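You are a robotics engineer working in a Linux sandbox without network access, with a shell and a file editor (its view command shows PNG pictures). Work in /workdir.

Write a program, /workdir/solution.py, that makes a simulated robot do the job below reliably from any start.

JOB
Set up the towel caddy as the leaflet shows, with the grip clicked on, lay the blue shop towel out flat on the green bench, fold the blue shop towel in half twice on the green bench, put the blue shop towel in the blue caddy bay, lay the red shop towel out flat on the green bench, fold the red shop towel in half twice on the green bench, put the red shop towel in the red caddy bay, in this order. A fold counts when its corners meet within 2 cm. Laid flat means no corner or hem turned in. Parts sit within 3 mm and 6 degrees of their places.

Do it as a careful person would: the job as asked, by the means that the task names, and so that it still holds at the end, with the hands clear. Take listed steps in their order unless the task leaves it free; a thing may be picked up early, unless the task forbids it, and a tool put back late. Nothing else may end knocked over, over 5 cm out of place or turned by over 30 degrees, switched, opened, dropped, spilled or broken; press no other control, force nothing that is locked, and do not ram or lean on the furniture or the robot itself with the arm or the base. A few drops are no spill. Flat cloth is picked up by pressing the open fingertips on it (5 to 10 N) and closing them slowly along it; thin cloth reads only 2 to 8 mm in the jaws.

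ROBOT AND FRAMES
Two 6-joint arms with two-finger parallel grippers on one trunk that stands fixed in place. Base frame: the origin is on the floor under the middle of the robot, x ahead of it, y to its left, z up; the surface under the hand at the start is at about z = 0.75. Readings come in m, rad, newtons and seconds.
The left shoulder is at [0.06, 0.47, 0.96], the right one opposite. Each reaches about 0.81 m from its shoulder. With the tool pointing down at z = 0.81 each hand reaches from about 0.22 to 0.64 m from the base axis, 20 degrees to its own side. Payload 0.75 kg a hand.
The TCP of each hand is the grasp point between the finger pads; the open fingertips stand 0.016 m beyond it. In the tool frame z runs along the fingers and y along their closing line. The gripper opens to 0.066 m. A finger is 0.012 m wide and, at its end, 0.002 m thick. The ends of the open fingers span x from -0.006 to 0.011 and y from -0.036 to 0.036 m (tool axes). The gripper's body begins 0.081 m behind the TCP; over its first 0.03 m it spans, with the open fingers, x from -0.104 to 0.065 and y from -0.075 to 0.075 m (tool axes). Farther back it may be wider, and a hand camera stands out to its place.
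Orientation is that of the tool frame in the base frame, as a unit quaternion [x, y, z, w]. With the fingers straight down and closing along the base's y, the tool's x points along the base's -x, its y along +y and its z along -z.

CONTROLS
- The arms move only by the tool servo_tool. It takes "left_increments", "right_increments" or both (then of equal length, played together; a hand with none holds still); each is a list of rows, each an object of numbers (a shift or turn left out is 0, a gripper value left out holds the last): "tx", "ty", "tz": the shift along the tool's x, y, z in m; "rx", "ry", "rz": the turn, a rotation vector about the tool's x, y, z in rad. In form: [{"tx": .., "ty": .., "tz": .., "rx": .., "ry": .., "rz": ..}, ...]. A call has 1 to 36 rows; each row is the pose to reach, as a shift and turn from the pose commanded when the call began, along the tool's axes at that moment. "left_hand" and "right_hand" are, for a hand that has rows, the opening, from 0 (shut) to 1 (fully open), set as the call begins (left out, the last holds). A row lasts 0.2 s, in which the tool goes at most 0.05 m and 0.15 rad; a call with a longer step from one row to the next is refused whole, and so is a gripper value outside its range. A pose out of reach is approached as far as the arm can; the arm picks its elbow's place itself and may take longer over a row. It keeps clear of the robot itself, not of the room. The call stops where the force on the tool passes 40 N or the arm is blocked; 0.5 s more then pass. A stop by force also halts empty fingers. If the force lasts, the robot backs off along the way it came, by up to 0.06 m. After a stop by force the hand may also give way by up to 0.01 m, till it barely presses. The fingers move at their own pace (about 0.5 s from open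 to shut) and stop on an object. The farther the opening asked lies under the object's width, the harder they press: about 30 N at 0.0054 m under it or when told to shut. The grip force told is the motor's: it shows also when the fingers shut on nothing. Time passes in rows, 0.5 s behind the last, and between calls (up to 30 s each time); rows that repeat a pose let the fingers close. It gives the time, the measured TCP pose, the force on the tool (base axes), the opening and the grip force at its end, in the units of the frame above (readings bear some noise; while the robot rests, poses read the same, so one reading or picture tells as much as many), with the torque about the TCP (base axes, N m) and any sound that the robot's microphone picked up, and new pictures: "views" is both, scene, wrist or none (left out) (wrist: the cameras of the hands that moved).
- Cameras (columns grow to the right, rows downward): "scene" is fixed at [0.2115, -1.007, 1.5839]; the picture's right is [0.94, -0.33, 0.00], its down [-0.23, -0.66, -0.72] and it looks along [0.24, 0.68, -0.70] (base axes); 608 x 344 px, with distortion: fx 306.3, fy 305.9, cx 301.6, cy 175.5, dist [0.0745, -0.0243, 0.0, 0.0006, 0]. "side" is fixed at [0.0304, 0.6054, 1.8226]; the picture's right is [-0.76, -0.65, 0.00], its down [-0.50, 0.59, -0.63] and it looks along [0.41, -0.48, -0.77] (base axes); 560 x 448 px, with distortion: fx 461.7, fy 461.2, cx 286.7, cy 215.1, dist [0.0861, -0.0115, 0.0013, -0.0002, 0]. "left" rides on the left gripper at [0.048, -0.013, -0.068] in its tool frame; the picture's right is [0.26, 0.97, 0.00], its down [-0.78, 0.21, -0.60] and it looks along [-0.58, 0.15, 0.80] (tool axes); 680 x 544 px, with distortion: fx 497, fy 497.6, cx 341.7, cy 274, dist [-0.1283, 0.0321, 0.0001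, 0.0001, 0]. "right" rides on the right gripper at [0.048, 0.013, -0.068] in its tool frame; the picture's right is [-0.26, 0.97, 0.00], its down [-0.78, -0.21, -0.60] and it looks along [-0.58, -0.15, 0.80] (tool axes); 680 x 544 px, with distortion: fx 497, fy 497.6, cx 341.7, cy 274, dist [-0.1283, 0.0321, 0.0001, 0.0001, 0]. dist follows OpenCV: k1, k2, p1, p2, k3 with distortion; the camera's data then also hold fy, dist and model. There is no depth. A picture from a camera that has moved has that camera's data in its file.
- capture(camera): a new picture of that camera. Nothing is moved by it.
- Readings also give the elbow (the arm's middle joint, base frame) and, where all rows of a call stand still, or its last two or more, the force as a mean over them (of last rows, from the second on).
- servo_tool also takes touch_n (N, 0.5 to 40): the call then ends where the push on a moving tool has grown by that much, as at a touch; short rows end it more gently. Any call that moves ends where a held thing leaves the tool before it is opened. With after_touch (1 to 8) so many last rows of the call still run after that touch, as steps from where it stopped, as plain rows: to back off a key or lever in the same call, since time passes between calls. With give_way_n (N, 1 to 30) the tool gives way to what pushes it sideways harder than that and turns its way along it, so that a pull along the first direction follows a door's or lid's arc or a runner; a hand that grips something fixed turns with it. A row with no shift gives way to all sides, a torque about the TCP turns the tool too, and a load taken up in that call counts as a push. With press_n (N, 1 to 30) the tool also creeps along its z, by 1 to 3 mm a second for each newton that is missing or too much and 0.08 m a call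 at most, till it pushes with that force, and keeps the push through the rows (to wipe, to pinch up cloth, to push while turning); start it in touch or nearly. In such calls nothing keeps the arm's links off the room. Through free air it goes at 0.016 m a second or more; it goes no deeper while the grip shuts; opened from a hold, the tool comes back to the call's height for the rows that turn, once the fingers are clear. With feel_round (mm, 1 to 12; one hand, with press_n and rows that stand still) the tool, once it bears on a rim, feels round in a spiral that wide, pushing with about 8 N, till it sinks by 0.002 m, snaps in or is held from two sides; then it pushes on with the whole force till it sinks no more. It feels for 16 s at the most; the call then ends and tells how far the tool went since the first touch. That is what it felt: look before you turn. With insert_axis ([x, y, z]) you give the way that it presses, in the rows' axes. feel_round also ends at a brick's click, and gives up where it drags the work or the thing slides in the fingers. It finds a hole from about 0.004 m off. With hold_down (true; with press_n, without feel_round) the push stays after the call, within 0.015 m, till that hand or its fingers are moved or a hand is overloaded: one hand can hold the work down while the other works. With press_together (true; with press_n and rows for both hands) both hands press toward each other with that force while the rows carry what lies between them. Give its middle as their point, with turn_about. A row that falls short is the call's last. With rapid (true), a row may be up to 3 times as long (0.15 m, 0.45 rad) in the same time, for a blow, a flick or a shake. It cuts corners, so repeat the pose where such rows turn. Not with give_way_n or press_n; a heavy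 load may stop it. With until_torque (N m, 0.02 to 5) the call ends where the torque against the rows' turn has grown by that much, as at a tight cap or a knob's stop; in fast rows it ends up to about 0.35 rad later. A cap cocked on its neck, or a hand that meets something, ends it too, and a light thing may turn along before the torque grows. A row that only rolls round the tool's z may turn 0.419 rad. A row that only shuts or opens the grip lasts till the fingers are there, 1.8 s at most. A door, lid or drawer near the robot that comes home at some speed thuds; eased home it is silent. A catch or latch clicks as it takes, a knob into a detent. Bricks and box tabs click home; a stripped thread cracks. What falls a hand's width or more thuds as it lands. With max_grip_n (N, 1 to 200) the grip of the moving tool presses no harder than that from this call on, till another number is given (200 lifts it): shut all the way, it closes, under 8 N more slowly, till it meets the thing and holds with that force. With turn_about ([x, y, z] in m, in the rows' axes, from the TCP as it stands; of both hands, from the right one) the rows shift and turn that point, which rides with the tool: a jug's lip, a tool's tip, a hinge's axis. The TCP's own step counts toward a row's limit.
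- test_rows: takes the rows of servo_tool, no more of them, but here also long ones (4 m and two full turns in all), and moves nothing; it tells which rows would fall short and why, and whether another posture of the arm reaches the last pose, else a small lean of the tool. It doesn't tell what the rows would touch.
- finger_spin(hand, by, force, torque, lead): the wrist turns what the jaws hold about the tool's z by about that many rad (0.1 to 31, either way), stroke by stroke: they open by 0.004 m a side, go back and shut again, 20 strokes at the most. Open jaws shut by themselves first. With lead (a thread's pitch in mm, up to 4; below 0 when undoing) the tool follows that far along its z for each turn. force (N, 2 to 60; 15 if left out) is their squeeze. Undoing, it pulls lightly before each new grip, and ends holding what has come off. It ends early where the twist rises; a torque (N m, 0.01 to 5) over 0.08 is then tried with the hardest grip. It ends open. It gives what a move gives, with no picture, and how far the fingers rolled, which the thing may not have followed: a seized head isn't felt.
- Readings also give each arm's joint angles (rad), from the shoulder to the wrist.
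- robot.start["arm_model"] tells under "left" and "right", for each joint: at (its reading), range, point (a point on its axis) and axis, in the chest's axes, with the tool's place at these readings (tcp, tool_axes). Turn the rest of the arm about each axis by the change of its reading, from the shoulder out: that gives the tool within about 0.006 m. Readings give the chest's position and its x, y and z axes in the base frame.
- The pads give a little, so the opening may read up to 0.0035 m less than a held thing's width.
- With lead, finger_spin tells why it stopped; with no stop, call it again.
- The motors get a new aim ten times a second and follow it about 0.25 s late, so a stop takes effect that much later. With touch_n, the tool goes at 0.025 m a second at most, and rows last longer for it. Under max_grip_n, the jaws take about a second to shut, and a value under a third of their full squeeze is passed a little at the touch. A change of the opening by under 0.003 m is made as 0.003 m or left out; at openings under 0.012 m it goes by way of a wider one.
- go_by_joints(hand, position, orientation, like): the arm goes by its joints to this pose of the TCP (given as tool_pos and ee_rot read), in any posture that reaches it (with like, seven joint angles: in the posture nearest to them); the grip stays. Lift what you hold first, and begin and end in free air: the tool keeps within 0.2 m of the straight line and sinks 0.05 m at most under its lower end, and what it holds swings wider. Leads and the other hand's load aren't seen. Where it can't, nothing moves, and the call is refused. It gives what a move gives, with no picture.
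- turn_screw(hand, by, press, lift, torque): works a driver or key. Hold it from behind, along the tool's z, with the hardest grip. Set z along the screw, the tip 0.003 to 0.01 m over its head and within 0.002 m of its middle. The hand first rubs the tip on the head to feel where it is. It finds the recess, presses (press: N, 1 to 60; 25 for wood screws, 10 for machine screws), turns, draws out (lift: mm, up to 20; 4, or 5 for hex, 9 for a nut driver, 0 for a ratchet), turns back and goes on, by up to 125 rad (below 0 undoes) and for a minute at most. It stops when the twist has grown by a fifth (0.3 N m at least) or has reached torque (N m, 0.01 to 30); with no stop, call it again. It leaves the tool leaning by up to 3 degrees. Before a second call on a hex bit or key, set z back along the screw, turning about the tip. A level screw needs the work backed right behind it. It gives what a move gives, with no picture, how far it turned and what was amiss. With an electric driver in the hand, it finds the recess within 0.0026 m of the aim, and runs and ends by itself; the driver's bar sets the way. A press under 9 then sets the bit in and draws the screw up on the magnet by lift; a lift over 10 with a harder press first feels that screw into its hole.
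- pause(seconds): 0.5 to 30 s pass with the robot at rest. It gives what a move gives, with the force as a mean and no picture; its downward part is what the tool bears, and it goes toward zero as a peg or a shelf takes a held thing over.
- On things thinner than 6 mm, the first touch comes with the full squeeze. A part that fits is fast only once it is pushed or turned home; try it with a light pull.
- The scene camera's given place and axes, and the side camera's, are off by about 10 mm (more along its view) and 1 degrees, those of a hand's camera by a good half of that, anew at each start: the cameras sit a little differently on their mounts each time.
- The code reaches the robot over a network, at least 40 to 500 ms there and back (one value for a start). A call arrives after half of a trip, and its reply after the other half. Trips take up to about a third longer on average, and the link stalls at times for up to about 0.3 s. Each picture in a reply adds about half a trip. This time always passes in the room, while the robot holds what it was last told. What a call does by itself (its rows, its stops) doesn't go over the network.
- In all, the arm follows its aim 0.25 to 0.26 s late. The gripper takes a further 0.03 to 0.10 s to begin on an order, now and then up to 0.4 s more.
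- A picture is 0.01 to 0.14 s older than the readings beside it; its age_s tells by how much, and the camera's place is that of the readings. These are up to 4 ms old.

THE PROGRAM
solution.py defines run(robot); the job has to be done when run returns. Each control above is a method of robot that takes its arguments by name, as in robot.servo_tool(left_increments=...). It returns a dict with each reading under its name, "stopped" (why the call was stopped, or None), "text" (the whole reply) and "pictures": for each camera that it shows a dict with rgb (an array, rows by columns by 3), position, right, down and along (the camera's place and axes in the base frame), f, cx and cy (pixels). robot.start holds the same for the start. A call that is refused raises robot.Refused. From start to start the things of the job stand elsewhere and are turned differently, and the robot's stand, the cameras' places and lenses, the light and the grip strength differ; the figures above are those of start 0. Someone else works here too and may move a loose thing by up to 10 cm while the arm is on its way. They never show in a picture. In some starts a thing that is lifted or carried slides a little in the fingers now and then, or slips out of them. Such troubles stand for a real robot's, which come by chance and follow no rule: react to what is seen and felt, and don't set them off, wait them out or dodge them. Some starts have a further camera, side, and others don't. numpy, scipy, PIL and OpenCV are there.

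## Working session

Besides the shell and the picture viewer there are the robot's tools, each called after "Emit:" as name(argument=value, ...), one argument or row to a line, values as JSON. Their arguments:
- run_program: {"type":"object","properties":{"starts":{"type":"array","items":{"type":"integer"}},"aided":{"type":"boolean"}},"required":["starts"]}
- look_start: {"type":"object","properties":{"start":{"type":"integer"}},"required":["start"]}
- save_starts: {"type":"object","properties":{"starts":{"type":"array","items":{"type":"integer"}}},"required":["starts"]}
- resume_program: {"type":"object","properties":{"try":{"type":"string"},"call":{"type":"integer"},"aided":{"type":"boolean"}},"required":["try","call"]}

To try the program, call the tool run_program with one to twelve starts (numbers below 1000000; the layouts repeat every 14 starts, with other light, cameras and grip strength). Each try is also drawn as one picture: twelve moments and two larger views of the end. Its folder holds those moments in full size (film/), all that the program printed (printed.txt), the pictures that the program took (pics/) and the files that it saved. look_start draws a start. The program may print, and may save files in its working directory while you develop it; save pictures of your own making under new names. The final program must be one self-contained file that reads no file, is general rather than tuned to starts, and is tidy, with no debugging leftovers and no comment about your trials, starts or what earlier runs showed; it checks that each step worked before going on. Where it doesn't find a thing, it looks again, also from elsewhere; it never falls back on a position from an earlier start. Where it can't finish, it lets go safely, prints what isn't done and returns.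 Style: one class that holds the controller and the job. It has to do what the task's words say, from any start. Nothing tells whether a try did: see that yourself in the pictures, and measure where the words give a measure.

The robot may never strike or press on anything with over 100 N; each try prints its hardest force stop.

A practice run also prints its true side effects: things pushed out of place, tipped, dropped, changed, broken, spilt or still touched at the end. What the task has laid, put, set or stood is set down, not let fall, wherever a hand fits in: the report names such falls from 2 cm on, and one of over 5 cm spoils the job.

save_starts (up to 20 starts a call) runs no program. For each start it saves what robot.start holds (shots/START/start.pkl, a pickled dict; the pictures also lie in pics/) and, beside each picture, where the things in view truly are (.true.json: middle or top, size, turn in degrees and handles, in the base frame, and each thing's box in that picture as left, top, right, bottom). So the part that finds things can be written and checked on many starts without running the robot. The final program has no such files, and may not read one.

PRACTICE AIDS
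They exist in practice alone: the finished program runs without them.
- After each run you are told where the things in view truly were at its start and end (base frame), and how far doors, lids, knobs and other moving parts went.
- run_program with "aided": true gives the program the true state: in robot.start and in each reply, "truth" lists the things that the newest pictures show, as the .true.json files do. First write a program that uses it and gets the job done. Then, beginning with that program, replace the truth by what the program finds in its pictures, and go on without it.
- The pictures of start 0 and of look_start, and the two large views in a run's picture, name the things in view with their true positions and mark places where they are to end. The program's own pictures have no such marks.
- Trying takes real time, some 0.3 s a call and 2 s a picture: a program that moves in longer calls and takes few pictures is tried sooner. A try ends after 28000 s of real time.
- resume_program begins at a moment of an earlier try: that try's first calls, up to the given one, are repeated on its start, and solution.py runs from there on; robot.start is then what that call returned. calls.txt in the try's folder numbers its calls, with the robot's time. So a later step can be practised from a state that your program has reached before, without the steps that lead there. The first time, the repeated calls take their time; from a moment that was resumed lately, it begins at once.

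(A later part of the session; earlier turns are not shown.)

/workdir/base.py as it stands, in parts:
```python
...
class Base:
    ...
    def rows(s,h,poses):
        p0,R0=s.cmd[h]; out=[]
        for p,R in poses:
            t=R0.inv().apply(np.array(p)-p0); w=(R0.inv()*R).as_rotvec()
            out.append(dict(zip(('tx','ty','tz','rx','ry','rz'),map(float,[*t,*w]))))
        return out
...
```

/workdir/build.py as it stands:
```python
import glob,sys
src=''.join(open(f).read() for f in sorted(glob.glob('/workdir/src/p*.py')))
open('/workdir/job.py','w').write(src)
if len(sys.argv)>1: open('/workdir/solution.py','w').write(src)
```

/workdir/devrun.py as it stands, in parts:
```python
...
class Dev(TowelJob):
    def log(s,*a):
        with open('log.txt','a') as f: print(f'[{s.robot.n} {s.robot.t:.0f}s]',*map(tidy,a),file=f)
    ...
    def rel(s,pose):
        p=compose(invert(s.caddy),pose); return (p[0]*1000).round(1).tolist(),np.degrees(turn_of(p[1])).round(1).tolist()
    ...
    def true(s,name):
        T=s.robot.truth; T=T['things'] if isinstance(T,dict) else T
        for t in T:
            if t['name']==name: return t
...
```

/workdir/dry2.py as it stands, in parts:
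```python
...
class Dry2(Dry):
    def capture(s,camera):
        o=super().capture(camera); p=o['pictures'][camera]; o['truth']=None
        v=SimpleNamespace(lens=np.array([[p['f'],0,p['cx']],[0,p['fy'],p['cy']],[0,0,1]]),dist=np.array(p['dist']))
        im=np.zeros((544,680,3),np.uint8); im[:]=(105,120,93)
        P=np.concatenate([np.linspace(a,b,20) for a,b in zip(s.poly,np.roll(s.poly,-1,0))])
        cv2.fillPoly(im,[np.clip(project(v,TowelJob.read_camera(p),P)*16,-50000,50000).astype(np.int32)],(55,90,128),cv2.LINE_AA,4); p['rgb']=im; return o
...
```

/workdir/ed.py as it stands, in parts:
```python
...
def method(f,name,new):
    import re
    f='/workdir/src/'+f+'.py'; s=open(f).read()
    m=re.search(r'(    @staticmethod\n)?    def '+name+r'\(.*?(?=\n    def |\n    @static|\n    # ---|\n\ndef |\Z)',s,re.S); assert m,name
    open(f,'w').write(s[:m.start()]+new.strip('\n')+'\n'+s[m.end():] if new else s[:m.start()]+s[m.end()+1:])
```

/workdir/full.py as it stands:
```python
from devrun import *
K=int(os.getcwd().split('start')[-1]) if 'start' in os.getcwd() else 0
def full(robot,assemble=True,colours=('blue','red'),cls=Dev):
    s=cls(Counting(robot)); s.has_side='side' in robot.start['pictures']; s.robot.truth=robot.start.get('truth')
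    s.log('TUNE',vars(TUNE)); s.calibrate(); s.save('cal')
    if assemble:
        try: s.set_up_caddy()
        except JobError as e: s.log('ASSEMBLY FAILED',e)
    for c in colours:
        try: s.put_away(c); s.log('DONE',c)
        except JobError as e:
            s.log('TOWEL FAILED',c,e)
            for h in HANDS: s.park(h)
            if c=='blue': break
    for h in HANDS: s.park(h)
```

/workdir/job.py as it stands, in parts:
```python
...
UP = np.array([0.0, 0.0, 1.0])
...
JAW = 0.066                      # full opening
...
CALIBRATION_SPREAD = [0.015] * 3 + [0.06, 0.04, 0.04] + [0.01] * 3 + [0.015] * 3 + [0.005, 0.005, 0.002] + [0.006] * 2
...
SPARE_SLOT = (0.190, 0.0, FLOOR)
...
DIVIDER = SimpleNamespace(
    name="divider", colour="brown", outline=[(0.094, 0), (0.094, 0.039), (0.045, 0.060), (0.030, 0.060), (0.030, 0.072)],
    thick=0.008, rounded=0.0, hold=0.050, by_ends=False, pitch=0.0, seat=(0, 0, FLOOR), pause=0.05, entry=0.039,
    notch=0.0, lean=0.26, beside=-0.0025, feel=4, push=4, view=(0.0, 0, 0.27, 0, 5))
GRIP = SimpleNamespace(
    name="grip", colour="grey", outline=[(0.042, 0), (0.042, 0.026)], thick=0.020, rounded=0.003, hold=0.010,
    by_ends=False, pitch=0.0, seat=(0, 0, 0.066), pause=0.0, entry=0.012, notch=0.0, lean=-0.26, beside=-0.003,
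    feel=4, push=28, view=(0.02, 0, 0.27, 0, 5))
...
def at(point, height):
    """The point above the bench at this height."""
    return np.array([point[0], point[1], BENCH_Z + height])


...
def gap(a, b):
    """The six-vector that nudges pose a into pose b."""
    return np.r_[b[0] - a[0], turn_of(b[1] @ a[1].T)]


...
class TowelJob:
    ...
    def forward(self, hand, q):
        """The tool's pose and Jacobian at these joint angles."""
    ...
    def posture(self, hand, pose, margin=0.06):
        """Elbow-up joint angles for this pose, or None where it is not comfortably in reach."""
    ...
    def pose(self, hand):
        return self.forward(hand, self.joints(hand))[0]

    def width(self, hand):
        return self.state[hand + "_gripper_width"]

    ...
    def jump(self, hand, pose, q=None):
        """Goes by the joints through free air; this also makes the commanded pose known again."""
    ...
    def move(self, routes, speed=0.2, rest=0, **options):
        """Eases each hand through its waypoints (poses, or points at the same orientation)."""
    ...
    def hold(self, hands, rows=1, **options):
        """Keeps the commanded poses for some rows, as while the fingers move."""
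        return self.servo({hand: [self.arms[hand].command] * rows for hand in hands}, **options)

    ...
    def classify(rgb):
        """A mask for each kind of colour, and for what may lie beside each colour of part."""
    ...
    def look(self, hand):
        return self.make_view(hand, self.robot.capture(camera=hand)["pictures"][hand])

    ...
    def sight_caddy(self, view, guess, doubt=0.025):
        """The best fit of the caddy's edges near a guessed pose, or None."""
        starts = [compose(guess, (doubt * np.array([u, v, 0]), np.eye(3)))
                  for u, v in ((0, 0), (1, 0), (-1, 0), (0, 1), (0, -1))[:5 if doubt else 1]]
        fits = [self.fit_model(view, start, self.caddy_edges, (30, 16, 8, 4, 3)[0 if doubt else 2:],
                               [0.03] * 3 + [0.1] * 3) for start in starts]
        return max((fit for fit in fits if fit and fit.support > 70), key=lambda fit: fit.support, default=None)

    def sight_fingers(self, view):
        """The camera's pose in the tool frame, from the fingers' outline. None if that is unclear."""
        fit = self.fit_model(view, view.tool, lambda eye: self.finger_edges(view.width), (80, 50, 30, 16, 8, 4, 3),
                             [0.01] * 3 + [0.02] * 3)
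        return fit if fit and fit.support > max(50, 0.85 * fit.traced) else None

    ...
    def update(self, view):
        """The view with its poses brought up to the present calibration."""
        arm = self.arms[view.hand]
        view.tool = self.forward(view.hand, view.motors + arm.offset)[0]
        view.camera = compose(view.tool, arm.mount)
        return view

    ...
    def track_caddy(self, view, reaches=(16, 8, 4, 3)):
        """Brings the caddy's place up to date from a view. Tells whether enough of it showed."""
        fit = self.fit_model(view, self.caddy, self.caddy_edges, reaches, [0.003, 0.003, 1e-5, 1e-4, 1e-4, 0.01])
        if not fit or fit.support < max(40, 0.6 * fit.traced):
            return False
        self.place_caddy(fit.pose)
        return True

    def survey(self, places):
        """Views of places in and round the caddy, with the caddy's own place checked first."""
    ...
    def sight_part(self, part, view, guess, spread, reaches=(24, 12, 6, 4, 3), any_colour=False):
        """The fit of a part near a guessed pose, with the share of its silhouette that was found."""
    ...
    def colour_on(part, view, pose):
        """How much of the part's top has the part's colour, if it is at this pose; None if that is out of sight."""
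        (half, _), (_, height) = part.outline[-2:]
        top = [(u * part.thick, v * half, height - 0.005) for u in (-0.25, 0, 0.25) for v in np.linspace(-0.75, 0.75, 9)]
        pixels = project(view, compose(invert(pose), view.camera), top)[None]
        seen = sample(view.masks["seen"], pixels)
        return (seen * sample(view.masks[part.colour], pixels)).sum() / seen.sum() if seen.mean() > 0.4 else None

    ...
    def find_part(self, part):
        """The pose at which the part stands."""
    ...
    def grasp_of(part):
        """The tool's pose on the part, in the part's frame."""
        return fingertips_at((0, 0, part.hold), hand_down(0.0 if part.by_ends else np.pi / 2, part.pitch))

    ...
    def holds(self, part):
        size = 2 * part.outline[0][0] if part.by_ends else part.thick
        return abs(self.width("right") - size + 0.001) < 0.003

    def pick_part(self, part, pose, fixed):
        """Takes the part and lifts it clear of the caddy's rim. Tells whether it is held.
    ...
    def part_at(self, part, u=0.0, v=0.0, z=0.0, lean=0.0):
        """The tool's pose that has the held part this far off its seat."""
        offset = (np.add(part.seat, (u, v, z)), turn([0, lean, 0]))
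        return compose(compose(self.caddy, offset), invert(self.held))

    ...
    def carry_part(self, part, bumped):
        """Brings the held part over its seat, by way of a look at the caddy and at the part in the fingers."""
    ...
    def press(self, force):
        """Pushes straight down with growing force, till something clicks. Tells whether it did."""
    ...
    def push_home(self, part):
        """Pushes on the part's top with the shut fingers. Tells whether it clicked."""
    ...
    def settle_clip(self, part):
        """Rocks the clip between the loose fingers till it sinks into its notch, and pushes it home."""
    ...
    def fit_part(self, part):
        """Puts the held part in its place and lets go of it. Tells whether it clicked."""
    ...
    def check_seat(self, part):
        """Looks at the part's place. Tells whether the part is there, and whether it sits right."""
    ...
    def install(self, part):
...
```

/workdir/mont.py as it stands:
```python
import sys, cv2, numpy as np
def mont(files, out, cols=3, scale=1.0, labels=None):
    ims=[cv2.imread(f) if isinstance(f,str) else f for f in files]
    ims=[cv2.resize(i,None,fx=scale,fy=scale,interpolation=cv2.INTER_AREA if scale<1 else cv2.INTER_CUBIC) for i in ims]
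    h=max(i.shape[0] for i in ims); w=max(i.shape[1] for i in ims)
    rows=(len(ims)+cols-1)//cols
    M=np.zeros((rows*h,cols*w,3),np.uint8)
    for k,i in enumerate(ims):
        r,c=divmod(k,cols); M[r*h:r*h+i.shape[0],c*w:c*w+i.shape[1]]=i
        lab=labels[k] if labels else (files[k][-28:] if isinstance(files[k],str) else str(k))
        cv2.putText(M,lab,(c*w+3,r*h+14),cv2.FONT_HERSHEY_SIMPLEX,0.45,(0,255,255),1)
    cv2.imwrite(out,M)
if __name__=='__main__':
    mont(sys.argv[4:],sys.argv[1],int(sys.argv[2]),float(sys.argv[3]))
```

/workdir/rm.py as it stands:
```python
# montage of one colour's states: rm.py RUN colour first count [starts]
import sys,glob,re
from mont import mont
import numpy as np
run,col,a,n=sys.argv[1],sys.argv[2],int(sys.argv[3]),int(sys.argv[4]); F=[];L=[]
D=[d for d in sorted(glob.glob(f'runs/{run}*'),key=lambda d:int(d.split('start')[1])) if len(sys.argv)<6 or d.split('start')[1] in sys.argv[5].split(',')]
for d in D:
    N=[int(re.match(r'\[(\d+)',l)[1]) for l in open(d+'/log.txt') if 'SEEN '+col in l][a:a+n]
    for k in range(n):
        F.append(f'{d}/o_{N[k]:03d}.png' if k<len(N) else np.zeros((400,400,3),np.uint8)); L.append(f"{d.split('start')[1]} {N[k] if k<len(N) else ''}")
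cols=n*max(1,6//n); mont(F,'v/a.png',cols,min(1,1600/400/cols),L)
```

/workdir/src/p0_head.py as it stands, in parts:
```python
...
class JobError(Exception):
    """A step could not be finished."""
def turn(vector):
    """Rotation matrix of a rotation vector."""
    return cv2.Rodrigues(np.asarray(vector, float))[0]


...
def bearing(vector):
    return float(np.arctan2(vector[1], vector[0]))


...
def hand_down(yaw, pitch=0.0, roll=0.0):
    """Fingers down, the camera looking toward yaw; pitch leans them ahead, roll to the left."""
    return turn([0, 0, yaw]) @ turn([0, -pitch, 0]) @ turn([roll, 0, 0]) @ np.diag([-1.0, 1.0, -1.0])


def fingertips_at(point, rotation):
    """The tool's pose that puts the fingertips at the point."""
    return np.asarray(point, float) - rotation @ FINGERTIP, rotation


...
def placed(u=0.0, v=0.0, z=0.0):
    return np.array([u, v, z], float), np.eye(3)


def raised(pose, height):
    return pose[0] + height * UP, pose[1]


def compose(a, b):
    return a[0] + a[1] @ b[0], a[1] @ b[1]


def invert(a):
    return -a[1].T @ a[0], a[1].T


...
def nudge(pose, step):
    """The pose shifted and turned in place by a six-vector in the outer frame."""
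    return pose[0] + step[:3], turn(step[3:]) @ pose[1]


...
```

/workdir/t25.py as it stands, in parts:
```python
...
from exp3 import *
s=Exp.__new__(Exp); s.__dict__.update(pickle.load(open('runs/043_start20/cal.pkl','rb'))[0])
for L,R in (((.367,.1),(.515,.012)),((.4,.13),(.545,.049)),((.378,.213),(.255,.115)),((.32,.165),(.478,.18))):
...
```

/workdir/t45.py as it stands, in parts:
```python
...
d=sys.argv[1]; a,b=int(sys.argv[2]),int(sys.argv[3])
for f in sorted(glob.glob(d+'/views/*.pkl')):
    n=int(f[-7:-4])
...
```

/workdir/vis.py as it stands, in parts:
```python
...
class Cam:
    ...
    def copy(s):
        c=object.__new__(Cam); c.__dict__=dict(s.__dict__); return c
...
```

```bash
cd /workdir; sed -n '120,200p' devrun.py | cut -c1-220
```

```text
        return (outer+y*wk/2-R@[.0039,0,.0155]+UP*.002*np.sin(r(tilt)),R)
    P=at_width(w); s.jump(h,(P[0]+.08*UP,R)); s.move({h:(P[0]+0.03*UP,R)},grip={h:w/JAW})
    s.follow({h:[(P[0]+z*UP,R) for z in (0.018,0.008,0.002,0,0,0)]},forces={h:np.outer([0,0,0,.4,.8,1],-force*UP)})
    s.log('pressed',gap(P,s.pose(h))[:3]*1000)
    if log: s.look(h)
    for wk in np.linspace(w,0.006,steps+1)[1:]:
        P=at_width(wk); s.follow({h:[P]},forces={h:-force*UP},grip={h:wk/JAW if wk>.0061 else 0},max_grip_n=30)
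        if log and wk<w*.6 and wk>.0061: s.look(h)
    s.log('shut',gap(P,s.pose(h))[:3]*1000,s.width(h),s.state[h+'_gripper_force'])
    if log: s.look(h)
    return P
def tip_of(P): return P[0]+P[1]@[.0039,0,.0155]
def arc(P,d,D,lean=0,end=.008,pitch=0):
    out=[]
    for f,hh in ((.1,.11),(.3,.29),(.5,.40),(.7,.31),(.87,.16),(.97,.05),(1,0)):
        R=turn(np.cross(UP,d)*r(lean)*max(0,2*f-1))@P[1]@turn([0,-r(pitch)*min(1,2*f),0])
        out.append(tip_pose(tip_of(P)+d*D*f,R,hh*D+end*f))
    return out
def aim(s,hand,target,d,az,tilt,spin0=None):
    """tool pose whose camera looks at target from distance d, looking toward bearing az, tilt from vertical"""
    arm=s.arms[hand]; best=None
    for spin in sorted(np.arange(-3.1,3.15,.15),key=lambda a:abs(wrap(a-(spin0 or 0)))):
        R=turn(-tilt*heading(az+np.pi/2))@turn([0,0,az+spin+np.pi/2])@np.diag([1.,-1,-1])
        P=compose((target-d*R[:,2],R),invert(arm.mount)); q=s.posture(hand,P,.1)
        body=P[0]+np.array(list(itertools.product((-.105,.07),(-.075,.075),(-.081,-.14))))@P[1].T
        tips=P[0]+np.array([[0,.036,.016],[0,-.036,.016]])@P[1].T
        if q is not None and s.clear_of_room(P) and body[:,2].min()>.835 and tips[:,2].min()>.80 and P[0][0]>.2: return P
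def strip(v):
    import copy; w=copy.copy(v); w.rgb=np.clip(v.rgb,0,255).astype(np.uint8); w.masks={'seen':v.masks['seen']>0}; return w
def txt(s): return [l[:200] for l in s.state['text'].split('\n') if l and not l.startswith(SKIP)]
def cp(s,u,v,z,yaw=0,pitch=0):
    R=hand_down(r(yaw),r(pitch)); return compose(s.caddy,(np.array([u,v,z])/1000-R@[.0039,0,.0155],R))
def where(s,h='right'): return (tip_of(compose(invert(s.caddy),s.pose(h)))*1000).round(1)
def tr(s,*names):
    s.robot.capture(camera='side')
    for n in names:
        t=s.true(n); c=s.true('towel caddy'); s.log(n,t and ((np.array(t['centre'])-[*c['centre'][:2],.75])@turn([0,0,r(c['yaw']+90)])*1000,t['yaw']-c['yaw'],t['tilt'],t['foot_top_z']),c['centre'],c['yaw'])
X=np.array([1.,0,0]); Y=np.array([0,1.,0])
def pat(s,h,p,force=8,yaw=0,pitch=0,z=.002):
    P=tip_pose(p,hand_down(r(yaw),r(pitch)),z)
    s.jump(h,raised(P,.07)); s.move({h:raised(P,.03)},grip={h:0})
    s.follow({h:[raised(P,z) for z in (.018,.008,.002,0,0,0,0)]},forces={h:np.outer([0,0,0,.4,.8,1,1],-force*UP)})
    s.log('pat',gap(P,s.pose(h))[:3]*1000); s.move({h:raised(P,.07)})
def cs(s,c='blue'):
    t=tw(s,c); C=np.array(t['own_corners']); return C
def slide(s,h,p0,yaw0,p1,yaw1,force=3,n=14,opening=1.0,z=.002):
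    P=tip_pose(p0,hand_down(r(yaw0)),z); Q=tip_pose(p1,hand_down(r(yaw1)),z)
    s.jump(h,raised(P,.07)); s.move({h:raised(P,.03)},grip={h:opening})
    s.follow({h:[raised(P,z) for z in (.018,.008,.002,0,0)]},forces={h:np.outer([0,0,0,.5,1],-force*UP)})
    s.log('down',gap(P,s.pose(h))[:3]*1000)
    s.follow({h:[blend(P,Q,k/n) for k in range(1,n+1)]+[Q]},forces={h:-force*UP})
    s.log('slid',gap(Q,s.pose(h))*1000); s.move({h:raised(Q,.07)})
def low(point,R,h=0.0):
    """tool pose with the fingertips' middle over point and their lowest corner at height h"""
    P=tip_pose(point,R,h); return raised(P,.005*abs(R[2,0]))
def scoop2(s,G,n,w=0.036,out=0.008,tilt=4,force=4,steps=4,jump=True):
    """G: hand -> (point on hem, R0)"""
    def at_width(h,wk):
        R=turn(np.cross(n,UP)*r(tilt))@G[h][1]
        return low(G[h][0]+n*(-out+w-wk/2),R,wk/2*np.sin(r(tilt)))
    P={h:at_width(h,w) for h in G}
    if jump:
        for h in G: s.jump(h,nudge(P[h],np.r_[0,.03*(1 if h=='left' else -1),.08,0,0,0]))
    s.move({h:raised(P[h],.03) for h in G},grip={h:w/JAW for h in G})
    s.follow({h:[raised(P[h],z) for z in (0.018,0.008,0.002,0,0,0)] for h in G},forces={h:np.outer([0,0,0,.4,.8,1],-force*UP) for h in G})
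    s.log('pressed',[gap(P[h],s.pose(h))[:3]*1000 for h in G])
    for wk in np.linspace(w,0.006,steps+1)[1:]:
        P={h:at_width(h,wk) for h in G}; s.follow({h:[P[h]] for h in G},forces={h:-force*UP for h in G},grip={h:wk/JAW if wk>.0061 else 0 for h in G},max_grip_n=30)
    s.hold(list(G),2)
    s.log('shut',[(gap(P[h],s.pose(h))[:3]*1000,s.width(h)) for h in G])
    return P
def arc2(P,T,lean=20,end=.008,shape=((.1,.11),(.3,.29),(.5,.40),(.7,.31),(.87,.16),(.97,.05),(1,0))):
    a=tip_of(P); d=np.r_[(T-a)[:2],0]; D=np.linalg.norm(d)
    return [low(a+d*f,turn(np.cross(UP,d/D)*r(lean)*max(0,2*f-1))@P[1],hh*D+end*f) for f,hh in shape]
def views3(s,c=(.41,-.02),d=.42):
    V=[]
    for h,L in (('left',(((-.3,.5),2.0),((-.35,-.45),0.5))),('right',(((-.3,-.5),-2.0),))):
        for slant,spin in L:
            P=s.vantage(h,at(c,0),d,slant,spin)
            s.log(h,slant,spin,P is not None and (compose(P,s.arms[h].mount)[0]))
            if P is not None and s.try_jump(h,P): V.append(s.look(h))
```

```bash
cd /workdir; cat > t46.py <<'E'
import sys,glob,pickle
from devrun import *
class R: start={}; Refused=Exception; 
def load(d):
    dd,n=pickle.load(open(d+'/cal.pkl','rb')); s=Dev.__new__(Dev); s.__dict__.update(dd); s.log=lambda *a:None; return s
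def view(s,f):
    v,c,h,T=pickle.load(open(f,'rb')); seen=v.masks['seen']; v.masks=s.classify(v.rgb); v.masks['seen']=seen*np.uint8(255); return s.update(v),T
def solve(s,sights,fing,extra,loose=1):
    def whitener(fit, floor):
        covariance = 0.15 * np.linalg.inv(fit.information + np.eye(6)) + np.diag(np.repeat(floor, 3) ** 2)
        return np.linalg.cholesky(np.linalg.inv(covariance)).T
    arm=s.arms['right']; guess=s.caddy
    W=[whitener(f,(0.0003,0.001)) for f in sights]+[whitener(f,(0.0002,0.002)) for f in fing]
    qm=np.array([0.5,0.5,1.3,0,1.3,0])
    def tool(x,q):
        up,fo,to=np.sin([q[1]+.197,q[1]+q[2],q[1]+q[2]+q[4]])
        return s.forward('right',q+x[:6]+x[20:26]*(q-qm)+np.array([0,x[26]*(up+fo),x[27]*fo,0,x[28]*to,0]))[0]
    def mis(x):
        tilt=turn([x[15],x[16],0]); arm.mount=nudge(arm.read_mount,x[6:12]); arm.base=(x[12:15]+arm.points[1]-tilt@arm.points[1],tilt)
        s.cad=(at(guess[0][:2]+x[17:19],0),turn([0,0,bearing(guess[1][:,0])+x[19]])); rows=[]
        for f,w in zip(sights+fing,W):
            c=arm.mount
            if len(rows)<len(sights): c=compose(invert(s.cad),compose(tool(x,f.view.motors),c))
            rows.append(w@gap(f.camera,c))
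        return np.r_[np.concatenate(rows),x/spread]
    spread=np.r_[np.array(CALIBRATION_SPREAD)*loose,.05,.05,.2,extra]
    x=least_squares(mis,np.zeros(29),x_scale=spread,max_nfev=15).x
    m=mis(x); n=6*len(sights)
    out=[]
    for q in Q: out.append((compose(invert(s.cad),tool(x,q))[0]*1000))
    return x,(m[:n]**2).sum(),(m[n:-29]**2).sum(),(m[-29:]**2).sum(),np.array(out)
for d in sys.argv[1:]:
    s=load(d); V=[view(s,f)[0] for f in sorted(glob.glob(d+'/views/*.pkl')) if int(f[-7:-4])<=33]
    V=[v for v in V if v.hand=='right']
    sights=list(filter(None,[s.sight_caddy(v,s.caddy,0) for v in V])); fing=list(filter(None,[s.sight_fingers(v) for v in V]))
    P=[compose(s.caddy,fingertips_at((.203,0,.07),hand_down(0,.1))),compose(s.caddy,fingertips_at((0,0,.07),hand_down(np.pi/2,0))),fingertips_at((.4,-.06,.75),hand_down(np.pi/2,.55))]
    Q=[s.posture('right',p,0.0)-s.arms['right'].offset for p in P]; P0=np.array([compose(invert(s.caddy),p)[0]*1000 for p in P])
    print(d,len(sights),len(fing),(s.arms['right'].offset*1000).round())
    for name,extra,loose in (('base',[1e-6]*9,1),('loose',[1e-6]*9,3),('gain',[.01]*6+[1e-6]*3,1),('sag',[1e-6]*6+[.01]*3,1)):
        x,a,b,c,o=solve(s,sights,fing,extra,loose); print('  ',name,round(a),round(b),round(c),(x[:6]*1000).round(),(x[20:]*1000).round(),(o-P0).round(1).tolist())
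E
python3 t46.py runs/072_start161 runs/072_start172 runs/072_start171 runs/072_start162 runs/072_start166 runs/072_start167 2>&1 | tail -40
```

```text
runs/072_start161 9 7 [ 18.   5. -12. -81. -10. -47.]
   base 123 25 7 [  0.   4. -13. -81. -10. -47.] [-0.  0. -0.  0.  0.  0.  0. -0. -0.] [[-0.0, 0.0, 0.0], [-0.0, 0.0, -0.0], [-0.1, 0.1, 0.1]]
   loose 123 25 1 [  3.   5. -13. -81. -10. -47.] [-0.  0. -0.  0.  0.  0.  0.  0. -0.] [[-0.0, 0.0, 0.0], [-0.0, 0.0, -0.0], [-0.1, 0.1, 0.1]]
   gain 72 18 7 [  0.   3.  -9. -81. -12. -47.] [-1. -2. -3. -1.  2.  0. -0. -0. -0.] [[-0.4, 0.4, 0.3], [0.3, 0.3, 0.2], [0.7, -0.2, 0.6]]
   sag 85 17 8 [  0.   3.  -4. -82. -12. -46.] [-0. -0. -0.  0.  0.  0.  0. -8. -5.] [[0.2, 0.5, -0.2], [-0.5, 0.1, -0.6], [-0.5, -0.2, -0.3]]
runs/072_start172 9 7 [ 26.   7.   1. -92. -32. -78.]
   base 178 16 11 [  1.   8.   1. -92. -32. -78.] [ 0.  0. -0.  0.  0. -0.  0.  0. -0.] [[-0.0, -0.0, 0.0], [-0.0, -0.0, 0.0], [0.0, -0.1, -0.1]]
   loose 178 16 1 [  4.   8.   1. -92. -32. -78.] [ 0.  0. -0.  0.  0. -0.  0.  0. -0.] [[-0.0, -0.0, 0.0], [-0.0, -0.0, 0.0], [0.0, -0.1, -0.1]]
   gain 131 11 11 [  1.   4.   5. -92. -32. -78.] [ 1. -4. -5.  1. -0. -0.  0. -0. -0.] [[-0.5, -0.2, 0.7], [0.4, 0.0, 0.3], [0.3, 0.1, 0.8]]
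   sag 156 12 11 [  1.   8.   2. -92. -33. -77.] [-0. -0. -0.  0.  0. -0. -1. -1. -4.] [[0.3, 0.3, 0.0], [0.0, 0.1, -0.3], [0.0, 0.0, -0.1]]
runs/072_start171 9 9 [  7.   8.   2. -10. -23.  26.]
   base 129 3763 4 [  0.   8.   3. -11. -23.  30.] [-0.  0. -0.  0.  0. -0.  0.  0. -0.] [[0.1, -0.0, -0.9], [0.0, 0.0, -1.0], [0.3, -0.0, -0.7]]
   loose 129 3763 0 [  1.   8.   3. -11. -23.  30.] [-0.  0. -0.  0.  0. -0.  0.  0. -0.] [[0.1, -0.0, -1.0], [0.0, 0.0, -1.0], [0.4, -0.1, -0.8]]
   gain 72 3763 5 [  0.   4.   7. -10. -24.  30.] [-0. -6. -6.  2. -1. -0. -0. -0. -0.] [[-0.5, -0.2, 0.1], [0.6, 0.0, -0.6], [0.6, -0.0, 0.4]]
   sag 114 3765 5 [  0.  12.  -3. -10. -25.  30.] [-0. -0. -0.  0.  0. -0. -2.  7. -4.] [[0.5, -0.1, -0.6], [0.7, 0.1, -0.9], [1.2, 0.3, -0.5]]
runs/072_start162 9 8 [-30.  -3.   7.  79.  31.   7.]
   base 200 17 6 [-1. -1.  6. 79. 31.  8.] [-0.  0. -0.  0.  0.  0.  0.  0. -0.] [[0.3, 0.1, 0.2], [0.4, 0.2, 0.2], [0.3, 0.2, 0.3]]
   loose 200 17 1 [-4. -1.  6. 79. 31.  8.] [-0.  0. -0.  0.  0.  0.  0.  0. -0.] [[0.3, 0.1, 0.2], [0.4, 0.2, 0.2], [0.3, 0.2, 0.3]]
   gain 115 14 6 [-1. -6. 10. 81. 31.  8.] [ 1. -1. -4.  2.  2.  1. -0. -0.  0.] [[0.1, -0.1, 0.1], [1.1, 0.1, 0.3], [0.9, 0.1, 0.3]]
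   sag 137 17 6 [-1. -5.  4. 80. 30.  8.] [-0.  0. -0.  0.  0.  0.  1.  3. -5.] [[0.7, 0.2, -0.1], [0.8, 0.2, 0.3], [1.0, 0.2, 0.2]]
runs/072_start166 9 8 [-30.   1.  -4.  91.  19. -18.]
   base 309 944 8 [ -1.   1.  -5.  91.  19. -16.] [ 0.  0. -0. -0.  0.  0.  0. -0. -0.] [[0.3, -0.0, 0.7], [0.4, 0.3, 0.7], [0.7, 0.4, 0.6]]
   loose 308 944 1 [ -4.   1.  -5.  91.  19. -16.] [ 0.  0. -0. -0.  0.  0.  0. -0. -0.] [[0.3, -0.0, 0.7], [0.4, 0.3, 0.7], [0.7, 0.4, 0.6]]
   gain 167 934 9 [ -1.  -1.  -5.  92.  20. -17.] [ 4.  3.  1.  0.  6.  2. -0. -0. -0.] [[1.4, -0.5, -0.0], [1.6, 0.2, 0.1], [1.4, 1.0, -0.4]]
   sag 206 941 11 [ -1.   2.   8.  91.  16. -16.] [  0.   0.   0.  -0.   0.   0.  -1. -12.  -8.] [[0.8, 0.1, 0.4], [-0.4, 0.0, -0.5], [0.5, -0.5, -0.6]]
runs/072_start167 9 7 [ -9.   1.   8.  15. -12.  34.]
   base 73 13 3 [ -0.   1.   8.  15. -12.  34.] [ 0. -0.  0.  0.  0.  0. -0. -0.  0.] [[-0.0, -0.1, 0.0], [-0.0, -0.0, 0.0], [0.1, -0.0, -0.0]]
   loose 73 13 0 [ -1.   1.   8.  15. -12.  34.] [ 0. -0.  0. -0.  0.  0. -0. -0.  0.] [[-0.0, -0.1, 0.0], [-0.0, -0.0, 0.0], [0.1, -0.0, -0.0]]
   gain 64 10 2 [ -0.   1.   4.  15. -11.  34.] [ 1. -0.  2.  3.  3.  0. -0. -0. -0.] [[0.7, -0.5, -0.0], [0.4, -0.1, -0.4], [0.4, 0.8, -0.1]]
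   sag 70 12 3 [ -0.   5.   9.  15. -12.  34.] [ 0.  0.  0.  0.  0.  0. -2. -2. -1.] [[0.1, -0.2, 0.3], [-0.1, -0.1, -0.3], [0.1, -0.1, -0.2]]
```

```bash
cd /workdir; cat > solution.py <<'E'
import sys; sys.path.insert(0,'/workdir')
from full import *
class D(Dev):
    def insert_part(s,part,aside):
        ok=super().insert_part(part,aside)
        v=s.look('right'); cv2.imwrite(f'w_{s.robot.n}.png',v.rgb[...,::-1].copy())
        s.robot.capture(camera='scene')
        t=s.true('red name clip'); c=s.true('towel caddy'); b=s.true('red caddy bay'); a=s.true('blue caddy bay')
        s.log('T',t and (t['centre'],t['yaw'],t['tilt'],t['foot_top_z']),c['centre'],b and b['top'],a and a['top'],'est',compose(compose(s.pose('right'),s.held),placed(0,0,.02))[0]*1000,s.caddy[0]*1000,s.rel(compose(s.pose('right'),s.held)))
        return ok
@guarded
def run(robot):
    s=D.load(robot,'/workdir/runs/072_start161/grip.pkl'); s.robot.truth=None
    part=PARTS[2]; pose=s.find_part(part); s.pick_part(part,pose,False)
    for k,aside in enumerate((0,-.006,-.009,-.012)):
        s.carry_part(part,k>0)
        if s.insert_part(part,aside): break
        s.move({"right": s.pose("right")[0] + 0.025 * UP}, speed=0.08)
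E
```

```text
(no output)
```

Emit:
resume_program(
  try="072_start161",
  call=87,
  aided=true,
)

```text
start 161: the program ran to its end; ended at 169 s after 19 calls; force stops 0; side effects: red clip is still touched; picture: runs/073_start161/film.png
truly, at the start (base frame, m): towel caddy middle [0.423, -0.407, 0.772], turned -100.0 degrees; caddy divider middle [0.61, -0.44, 0.792], turned -100.0 degrees; blue name clip middle [0.287, -0.384, 0.776], turned -100.0 degrees; red name clip middle [0.381, -0.4, 0.776], turned -100.0 degrees; divider grip middle [0.472, -0.416, 0.769], turned -100.0 degrees; blue shop towel middle [0.296, 0.231, 0.768], its own corners [[0.32, 0.31, 0.751], [0.263, 0.245, 0.751], [0.245, 0.111, 0.751], [0.38, 0.222, 0.751]], 24% lying open; green bench top [0.52, -0.05, 0.75], turned -90.0 degrees; blue caddy bay top [0.324, -0.391, 0.756], turned -100.0 degrees; red shop towel middle [0.499, 0.257, 0.767], its own corners [[0.396, 0.221, 0.752], [0.456, 0.223, 0.751], [0.594, 0.3, 0.751], [0.478, 0.359, 0.751]], 28% lying open; red caddy bay top [0.515, -0.423, 0.756], turned -100.0 degrees; towel caddy leaflet middle [0.759, -0.38, 0.883], turned -90.0 degrees; mug middle [0.39, -0.77, 0.972], turned -120.0 degrees; mug middle [0.57, -0.75, 0.972], turned -160.0 degrees
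truly, at the end (base frame, m): towel caddy middle [0.417, -0.408, 0.772], turned -100.0 degrees; caddy divider middle [0.417, -0.408, 0.792], turned -100.0 degrees; blue name clip middle [0.281, -0.384, 0.776], turned -100.0 degrees; red name clip middle [0.617, -0.443, 0.795], turned -100.0 degrees; divider grip middle [0.417, -0.408, 0.829], turned -100.0 degrees; blue shop towel middle [0.296, 0.231, 0.768], its own corners [[0.32, 0.31, 0.751], [0.263, 0.245, 0.751], [0.245, 0.111, 0.751], [0.38, 0.222, 0.751]], 24% lying open; green bench top [0.52, -0.05, 0.75], turned -90.0 degrees; blue caddy bay top [0.318, -0.391, 0.756], turned -100.0 degrees; red shop towel middle [0.499, 0.257, 0.767], its own corners [[0.396, 0.221, 0.752], [0.456, 0.223, 0.751], [0.594, 0.3, 0.751], [0.478, 0.359, 0.751]], 28% lying open; red caddy bay top [0.509, -0.424, 0.756], turned -100.0 degrees; towel caddy leaflet middle [0.759, -0.38, 0.883], turned -90.0 degrees; mug middle [0.57, -0.75, 0.972], turned -160.0 degrees; mug middle [0.39, -0.77, 0.972], turned -120.0 degrees
```

```bash
cd /workdir; cut -c1-330 runs/073_start161/log.txt; ls runs/073_start161
```

```text
[91 143s] red clip find [0.86, 0.93, 0.57, 0.38, 0.5, 0.32]
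[91 143s] red clip best [[-41.5, -0.1, 5.9], [-0.0, -0.0, 0.0]]
[94 147s] hover [0.96, 96, [[-41.6, -0.2, 5.9], [-0.0, -0.0, 0.1]]]
[97 151s] shut 0.0488 [[-41.1, -1.3, 5.1], [-0.2, -0.1, -0.0]]
[100 155s] held 1.0 [0.551, 0.00462, -0.258, -0.00111, 0.953, -0.00658]
[100 155s] track True [0.288, -0.557, 0.0, 0.0, 0.0, -1.5]
[103 164s] entered None -0.194 [1.5, -0.2, 10.3] 0.0488
[104 168s] entered None -2.7 [5.9, -0.2, 5.6] 0.0488
[106 168s] T [[0.617, -0.443, 0.796], -100.0, 1, [0.775, 0.816]] [0.417, -0.408, 0.772] [0.509, -0.424, 0.756] [0.318, -0.391, 0.756] est [620.2, -449.0, 795.8] [422.3, -412.2, 750.0] [[201.1, -1.6, 25.8], [0.0, 0.6, -0.1]]
calls.txt
film
film.png
log.txt
pics
printed.txt
solution.py
views
w_105.png
```

```bash
cd /workdir; cat > t47.py <<'E'
import sys,glob,pickle
sys.argv=sys.argv[:1]
exec(open('t46.py').read().split('def solve')[0])
for d,ns in (('runs/072_start171',(59,81,103,125,147,169)),('runs/072_start161',(59,)),('runs/072_start163',(59,)),('runs/072_start165',(59,))):
  s=load(d)
  for n in ns:
    f=f'{d}/views/{n:03d}.pkl'
    if not os.path.exists(f): print('no',f); continue
    v,T=view(s,f); s.caddy=pickle.load(open(f,'rb'))[1]; s.track_caddy(v)
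    seat=compose(s.caddy,placed(*DIVIDER.seat)); out=[]
    for tilt in (0,-.21,.21):
        g=compose(seat,(np.array([0,0,.094*abs(tilt)]),turn([tilt,0,0])))
        fit=s.sight_part(DIVIDER,v,g,[0.0003, 0.002, 0.002, 0.05, 0.005, 0.005], (8, 5, 4) if not tilt else (16,8,5,4), True)
        out.append((round(fit.share,2),(gap(placed(),compose(invert(seat),fit.pose))*1000).round(1)[1:4].tolist(),round(float(s.colour_on(DIVIDER,v,fit.pose)),2)))
    print(d[-3:],n,out)
E
python3 t47.py
```

```text
171 59 [(0.33, [-3.4, 0.3, 25.4], 1.0), (0.48, [-4.4, 19.9, -222.8], 0.94), (0.14, [0.4, 22.6, 188.1], 0.81)]
171 81 [(0.25, [-2.6, -0.4, 33.6], 1.0), (0.57, [-4.7, 20.8, -228.5], 0.96), (0.23, [2.4, 21.4, 262.9], 0.96)]
171 103 [(0.25, [-3.1, -0.5, 61.4], 1.0), (0.54, [-5.4, 23.9, -229.8], 0.97), (0.17, [1.7, 22.1, 256.4], 1.0)]
171 125 [(0.3, [-3.5, -0.2, 29.5], 1.0), (0.5, [-4.7, 20.8, -226.5], 0.96), (0.2, [1.9, 21.5, 245.7], 0.96)]
171 147 [(0.33, [-3.6, -0.3, 28.2], 1.0), (0.54, [-4.8, 20.7, -228.3], 0.99), (0.18, [1.9, 21.4, 248.1], 0.93)]
171 169 [(0.35, [-3.7, -0.6, 19.4], 1.0), (0.5, [-4.9, 20.9, -228.9], 0.95), (0.15, [1.3, 21.7, 225.3], 0.92)]
161 59 [(0.65, [-0.7, 0.1, -7.4], 0.87), (0.24, [-1.9, 16.2, -235.8], 0.0), (0.22, [3.2, 18.2, 280.1], 0.0)]
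163 59 [(0.74, [-0.1, 0.2, -8.1], 1.0), (0.24, [-1.7, 16.3, -237.3], 0.0), (0.19, [1.3, 17.7, 250.4], 0.0)]
165 59 [(0.69, [1.3, 0.8, 2.6], 0.96), (0.33, [-1.9, 15.6, -234.9], 0.0), (0.32, [1.8, 17.9, 237.7], 0.0)]
```

```bash
cd /workdir; cp -r src src_072; cat ed.py; cat > e1.py <<'E'
from ed import *
method('p5_caddy','fit_part','''    def fit_part(self, part, bias):
        """Puts the held part in its place, trying from so far to the left of it on, and lets go of it.

        Tells whether it clicked.
        """
        for attempt, aside in enumerate(bias + 0.0015 * np.array([0, 0, -1, 1, -2, 2, -3, 3, -4, 4, -0.5, 0.5])):
            self.carry_part(part, attempt > 0)
            if not self.holds(part):
                return False
            if self.insert_part(part, aside):
                break
            self.move({"right": self.pose("right")[0] + 0.025 * UP}, speed=0.08)
        else:
            raise JobError(f"the {part.name} does not go into its place")
        self.move({"right": self.part_at(part, 0, aside, 0.005 if part.by_ends else 0.002)}, speed=0.05)
        if part.by_ends:
            return self.settle_clip(part)
        clicked = self.press(part.push)
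        self.hold(["right"], grip={"right": (part.thick + 0.02) / JAW})
        return clicked
''')
method('p5_caddy','check_seat','''    def check_seat(self, part):
        """Looks at the part's place. Tells whether the part is there, and how far it is off its seat (a six-vector).

        The divider may stand askew, with one end up on a wall.
        """
        self.move({"right": at(self.pose("right")[0], 0.15)}, grip={"right": max(self.arms["right"].opening, 0.1)})
        self.hold(["right"], grip={"right": 1.0})
        view = self.survey([part.view])[0]
        seat, spread = compose(self.caddy, placed(*part.seat)), [0.0003, 0.002, 0.002, 0.05, 0.005, 0.005]
        off, best = np.array([0, 0, 0.005, 0, 0, 0]), 0.55
        there = (self.colour_on(part, view, seat) or 0) > 0.55
        for roll in (0.0, -0.22, 0.22) if part is DIVIDER else (0.0,):
            guess = compose(seat, (abs(roll) * part.outline[0][0] * UP, turn([roll, 0, 0])))
            fit = self.sight_part(part, view, guess, spread, (16, 8, 5, 4)[roll == 0:], True)
            if fit and fit.share + abs(roll) * 0.7 > best and (self.colour_on(part, view, fit.pose) or 0) > 0.55:
                there, off, best = True, gap(placed(), compose(invert(seat), fit.pose)), fit.share + abs(roll) * 0.7
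        self.log("seated", part.name, there, best, off * 1000)
        return there, off
''')
method('p5_caddy','install','''    def install(self, part):
        there, off = False, np.zeros(6)
        for attempt in range(6):
            askew = abs(off[3]) > 0.1
            pose = compose(self.caddy, nudge(placed(*part.seat), off if askew else np.r_[0.005 * UP, 0, 0, 0]))
            if there and part is GRIP:
                clicked = self.push_home(part)
            elif there and part.by_ends and attempt % 3:
                grasp = compose(pose, self.grasp_of(part))
                self.jump("right", raised(grasp, 0.08))
                self.move({"right": [raised(grasp, 0.03), grasp]}, speed=0.08)
                clicked = self.settle_clip(part)
            else:
                pose = pose if there else self.find_part(part)
                parked = np.abs(compose(invert(self.caddy), pose)[0] - SPARE_SLOT).max() < 0.006 and part is DIVIDER
                pose = compose(self.caddy, placed(*SPARE_SLOT)) if parked else pose
                clicked = self.pick_part(part, pose, there or parked) and self.fit_part(part, -0.005 * off[3] * askew)
                self.hold(["right"], grip={"right": min(1.0, (self.width("right") + 0.012) / JAW)})
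            there, off = self.check_seat(part)
            if there and (clicked if part is GRIP else abs(off[2]) < 0.0025 and abs(off[3]) < 0.05):
                return
        raise JobError(f"the {part.name} is not in its place")
''')
E
PYTHONPATH=. python3 e1.py; python3 build.py; grep -h "seated" runs/07[2]*/log.txt runs/06[0-9]*/log.txt | grep -v "divider\|grip" | awk '{print $6}' | sort | uniq -c | sort -k2 -n | head -20
```

```text
def sub(f,old,new):
    f='/workdir/src/'+f+'.py'; s=open(f).read(); assert s.count(old)==1,(s.count(old),old); open(f,'w').write(s.replace(old,new))
def method(f,name,new):
    import re
    f='/workdir/src/'+f+'.py'; s=open(f).read()
    m=re.search(r'(    @staticmethod\n)?    def '+name+r'\(.*?(?=\n    def |\n    @static|\n    # ---|\n\ndef |\Z)',s,re.S); assert m,name
    open(f,'w').write(s[:m.start()]+new.strip('\n')+'\n'+s[m.end():] if new else s[:m.start()]+s[m.end()+1:])
      2 0
      1 0.356
      1 0.521
      1 0.612
      1 0.652
      1 0.768
      1 0.949
      1 0.979
      1 0.98
      1 0.993
     35 1.0
```

```bash
cd /workdir; grep -A200 "VARIANT red" runs/072_start165/log.txt | grep -A40 "STATE red 1" | cut -c1-250 | head -50; python3 rm.py 072 red 0 18 165,166
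```

```text
[667 959s] STATE red 1
[667 959s] saved red_667 call 667 06:05:15
[670 963s] unmoved 6349 0.0 0 0
[672 965s] slide left 13 -90.4 0.0 -0.0
[682 984s] SEEN red area 0.508 sides [281, 140, 274, 140] curl [4, 2, 0, 2] bend [1, 1, 1, 1] TRUE [[[538, -80, 1], [265, -88, 1], [263, -89, 13], [535, -86, 6]], 0.5, 0.763, 'maxd', 275]
[682 984s] STATE red 1
[682 984s] saved red_682 call 682 06:05:57
[682 984s] spans 139.6 139.0 30.5 [398.0, 33.4, 750.0]
[682 984s] spans 137.3 138.1 29.1 [400.8, -66.3, 750.0]
[686 990s] unmoved 4454 0.0 929 0.0
[687 990s] unmoved 4579 0.0 1101 0.0
[691] TEXT ['stopped in row 2 (right hand): the held thing left the tool; the commanded pose is now the measured one']
[693 997s] MISS None {'left': [6.0, -7.0, 31.0]}
[695 999s] MISS None {'left': [5.0, -7.0, 26.0]}
[696 1001s] MISS None {'left': [1.0, -4.0, 12.0]}
[699 1004s] MISS None {'left': [5.0, -5.0, 31.0], 'right': [-1.0, -1.0, -2.0]}
[701 1007s] MISS None {'left': [8.0, -9.0, 32.0], 'right': [1.0, -0.0, -0.0]}
[702 1009s] MISS None {'left': [5.0, -4.0, 11.0], 'right': [2.0, 0.0, 3.0]}
[703 1012s] pinched [[[4.5, -3.2, 9.6], 0.0, 0.5], [[3.9, 0.711, 3.1], 0.0036, 0.55]]
[704 1013s] MISS None {'left': [4.0, -5.0, 10.0], 'right': [3.0, 2.0, 3.0]}
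[705 1014s] MISS None {'left': [8.0, -8.0, 32.0], 'right': [-1.0, -1.0, -1.0]}
[706 1016s] MISS None {'left': [5.0, -6.0, 34.0], 'right': [-1.0, 0.0, 0.0]}
[714 1028s] SEEN red area 0.458 sides [282, 143, 223, 141] curl [10, 10, -3, -3] bend [10, 0, 11, 1] TRUE [[[514, -105, 1], [295, -118, 1], [295, -119, 10], [507, -108, 6]], 0.46, 0.782, 'maxd', 220]
[714 1028s] TOWEL FAILED red the red towel is not folded and stowed
```

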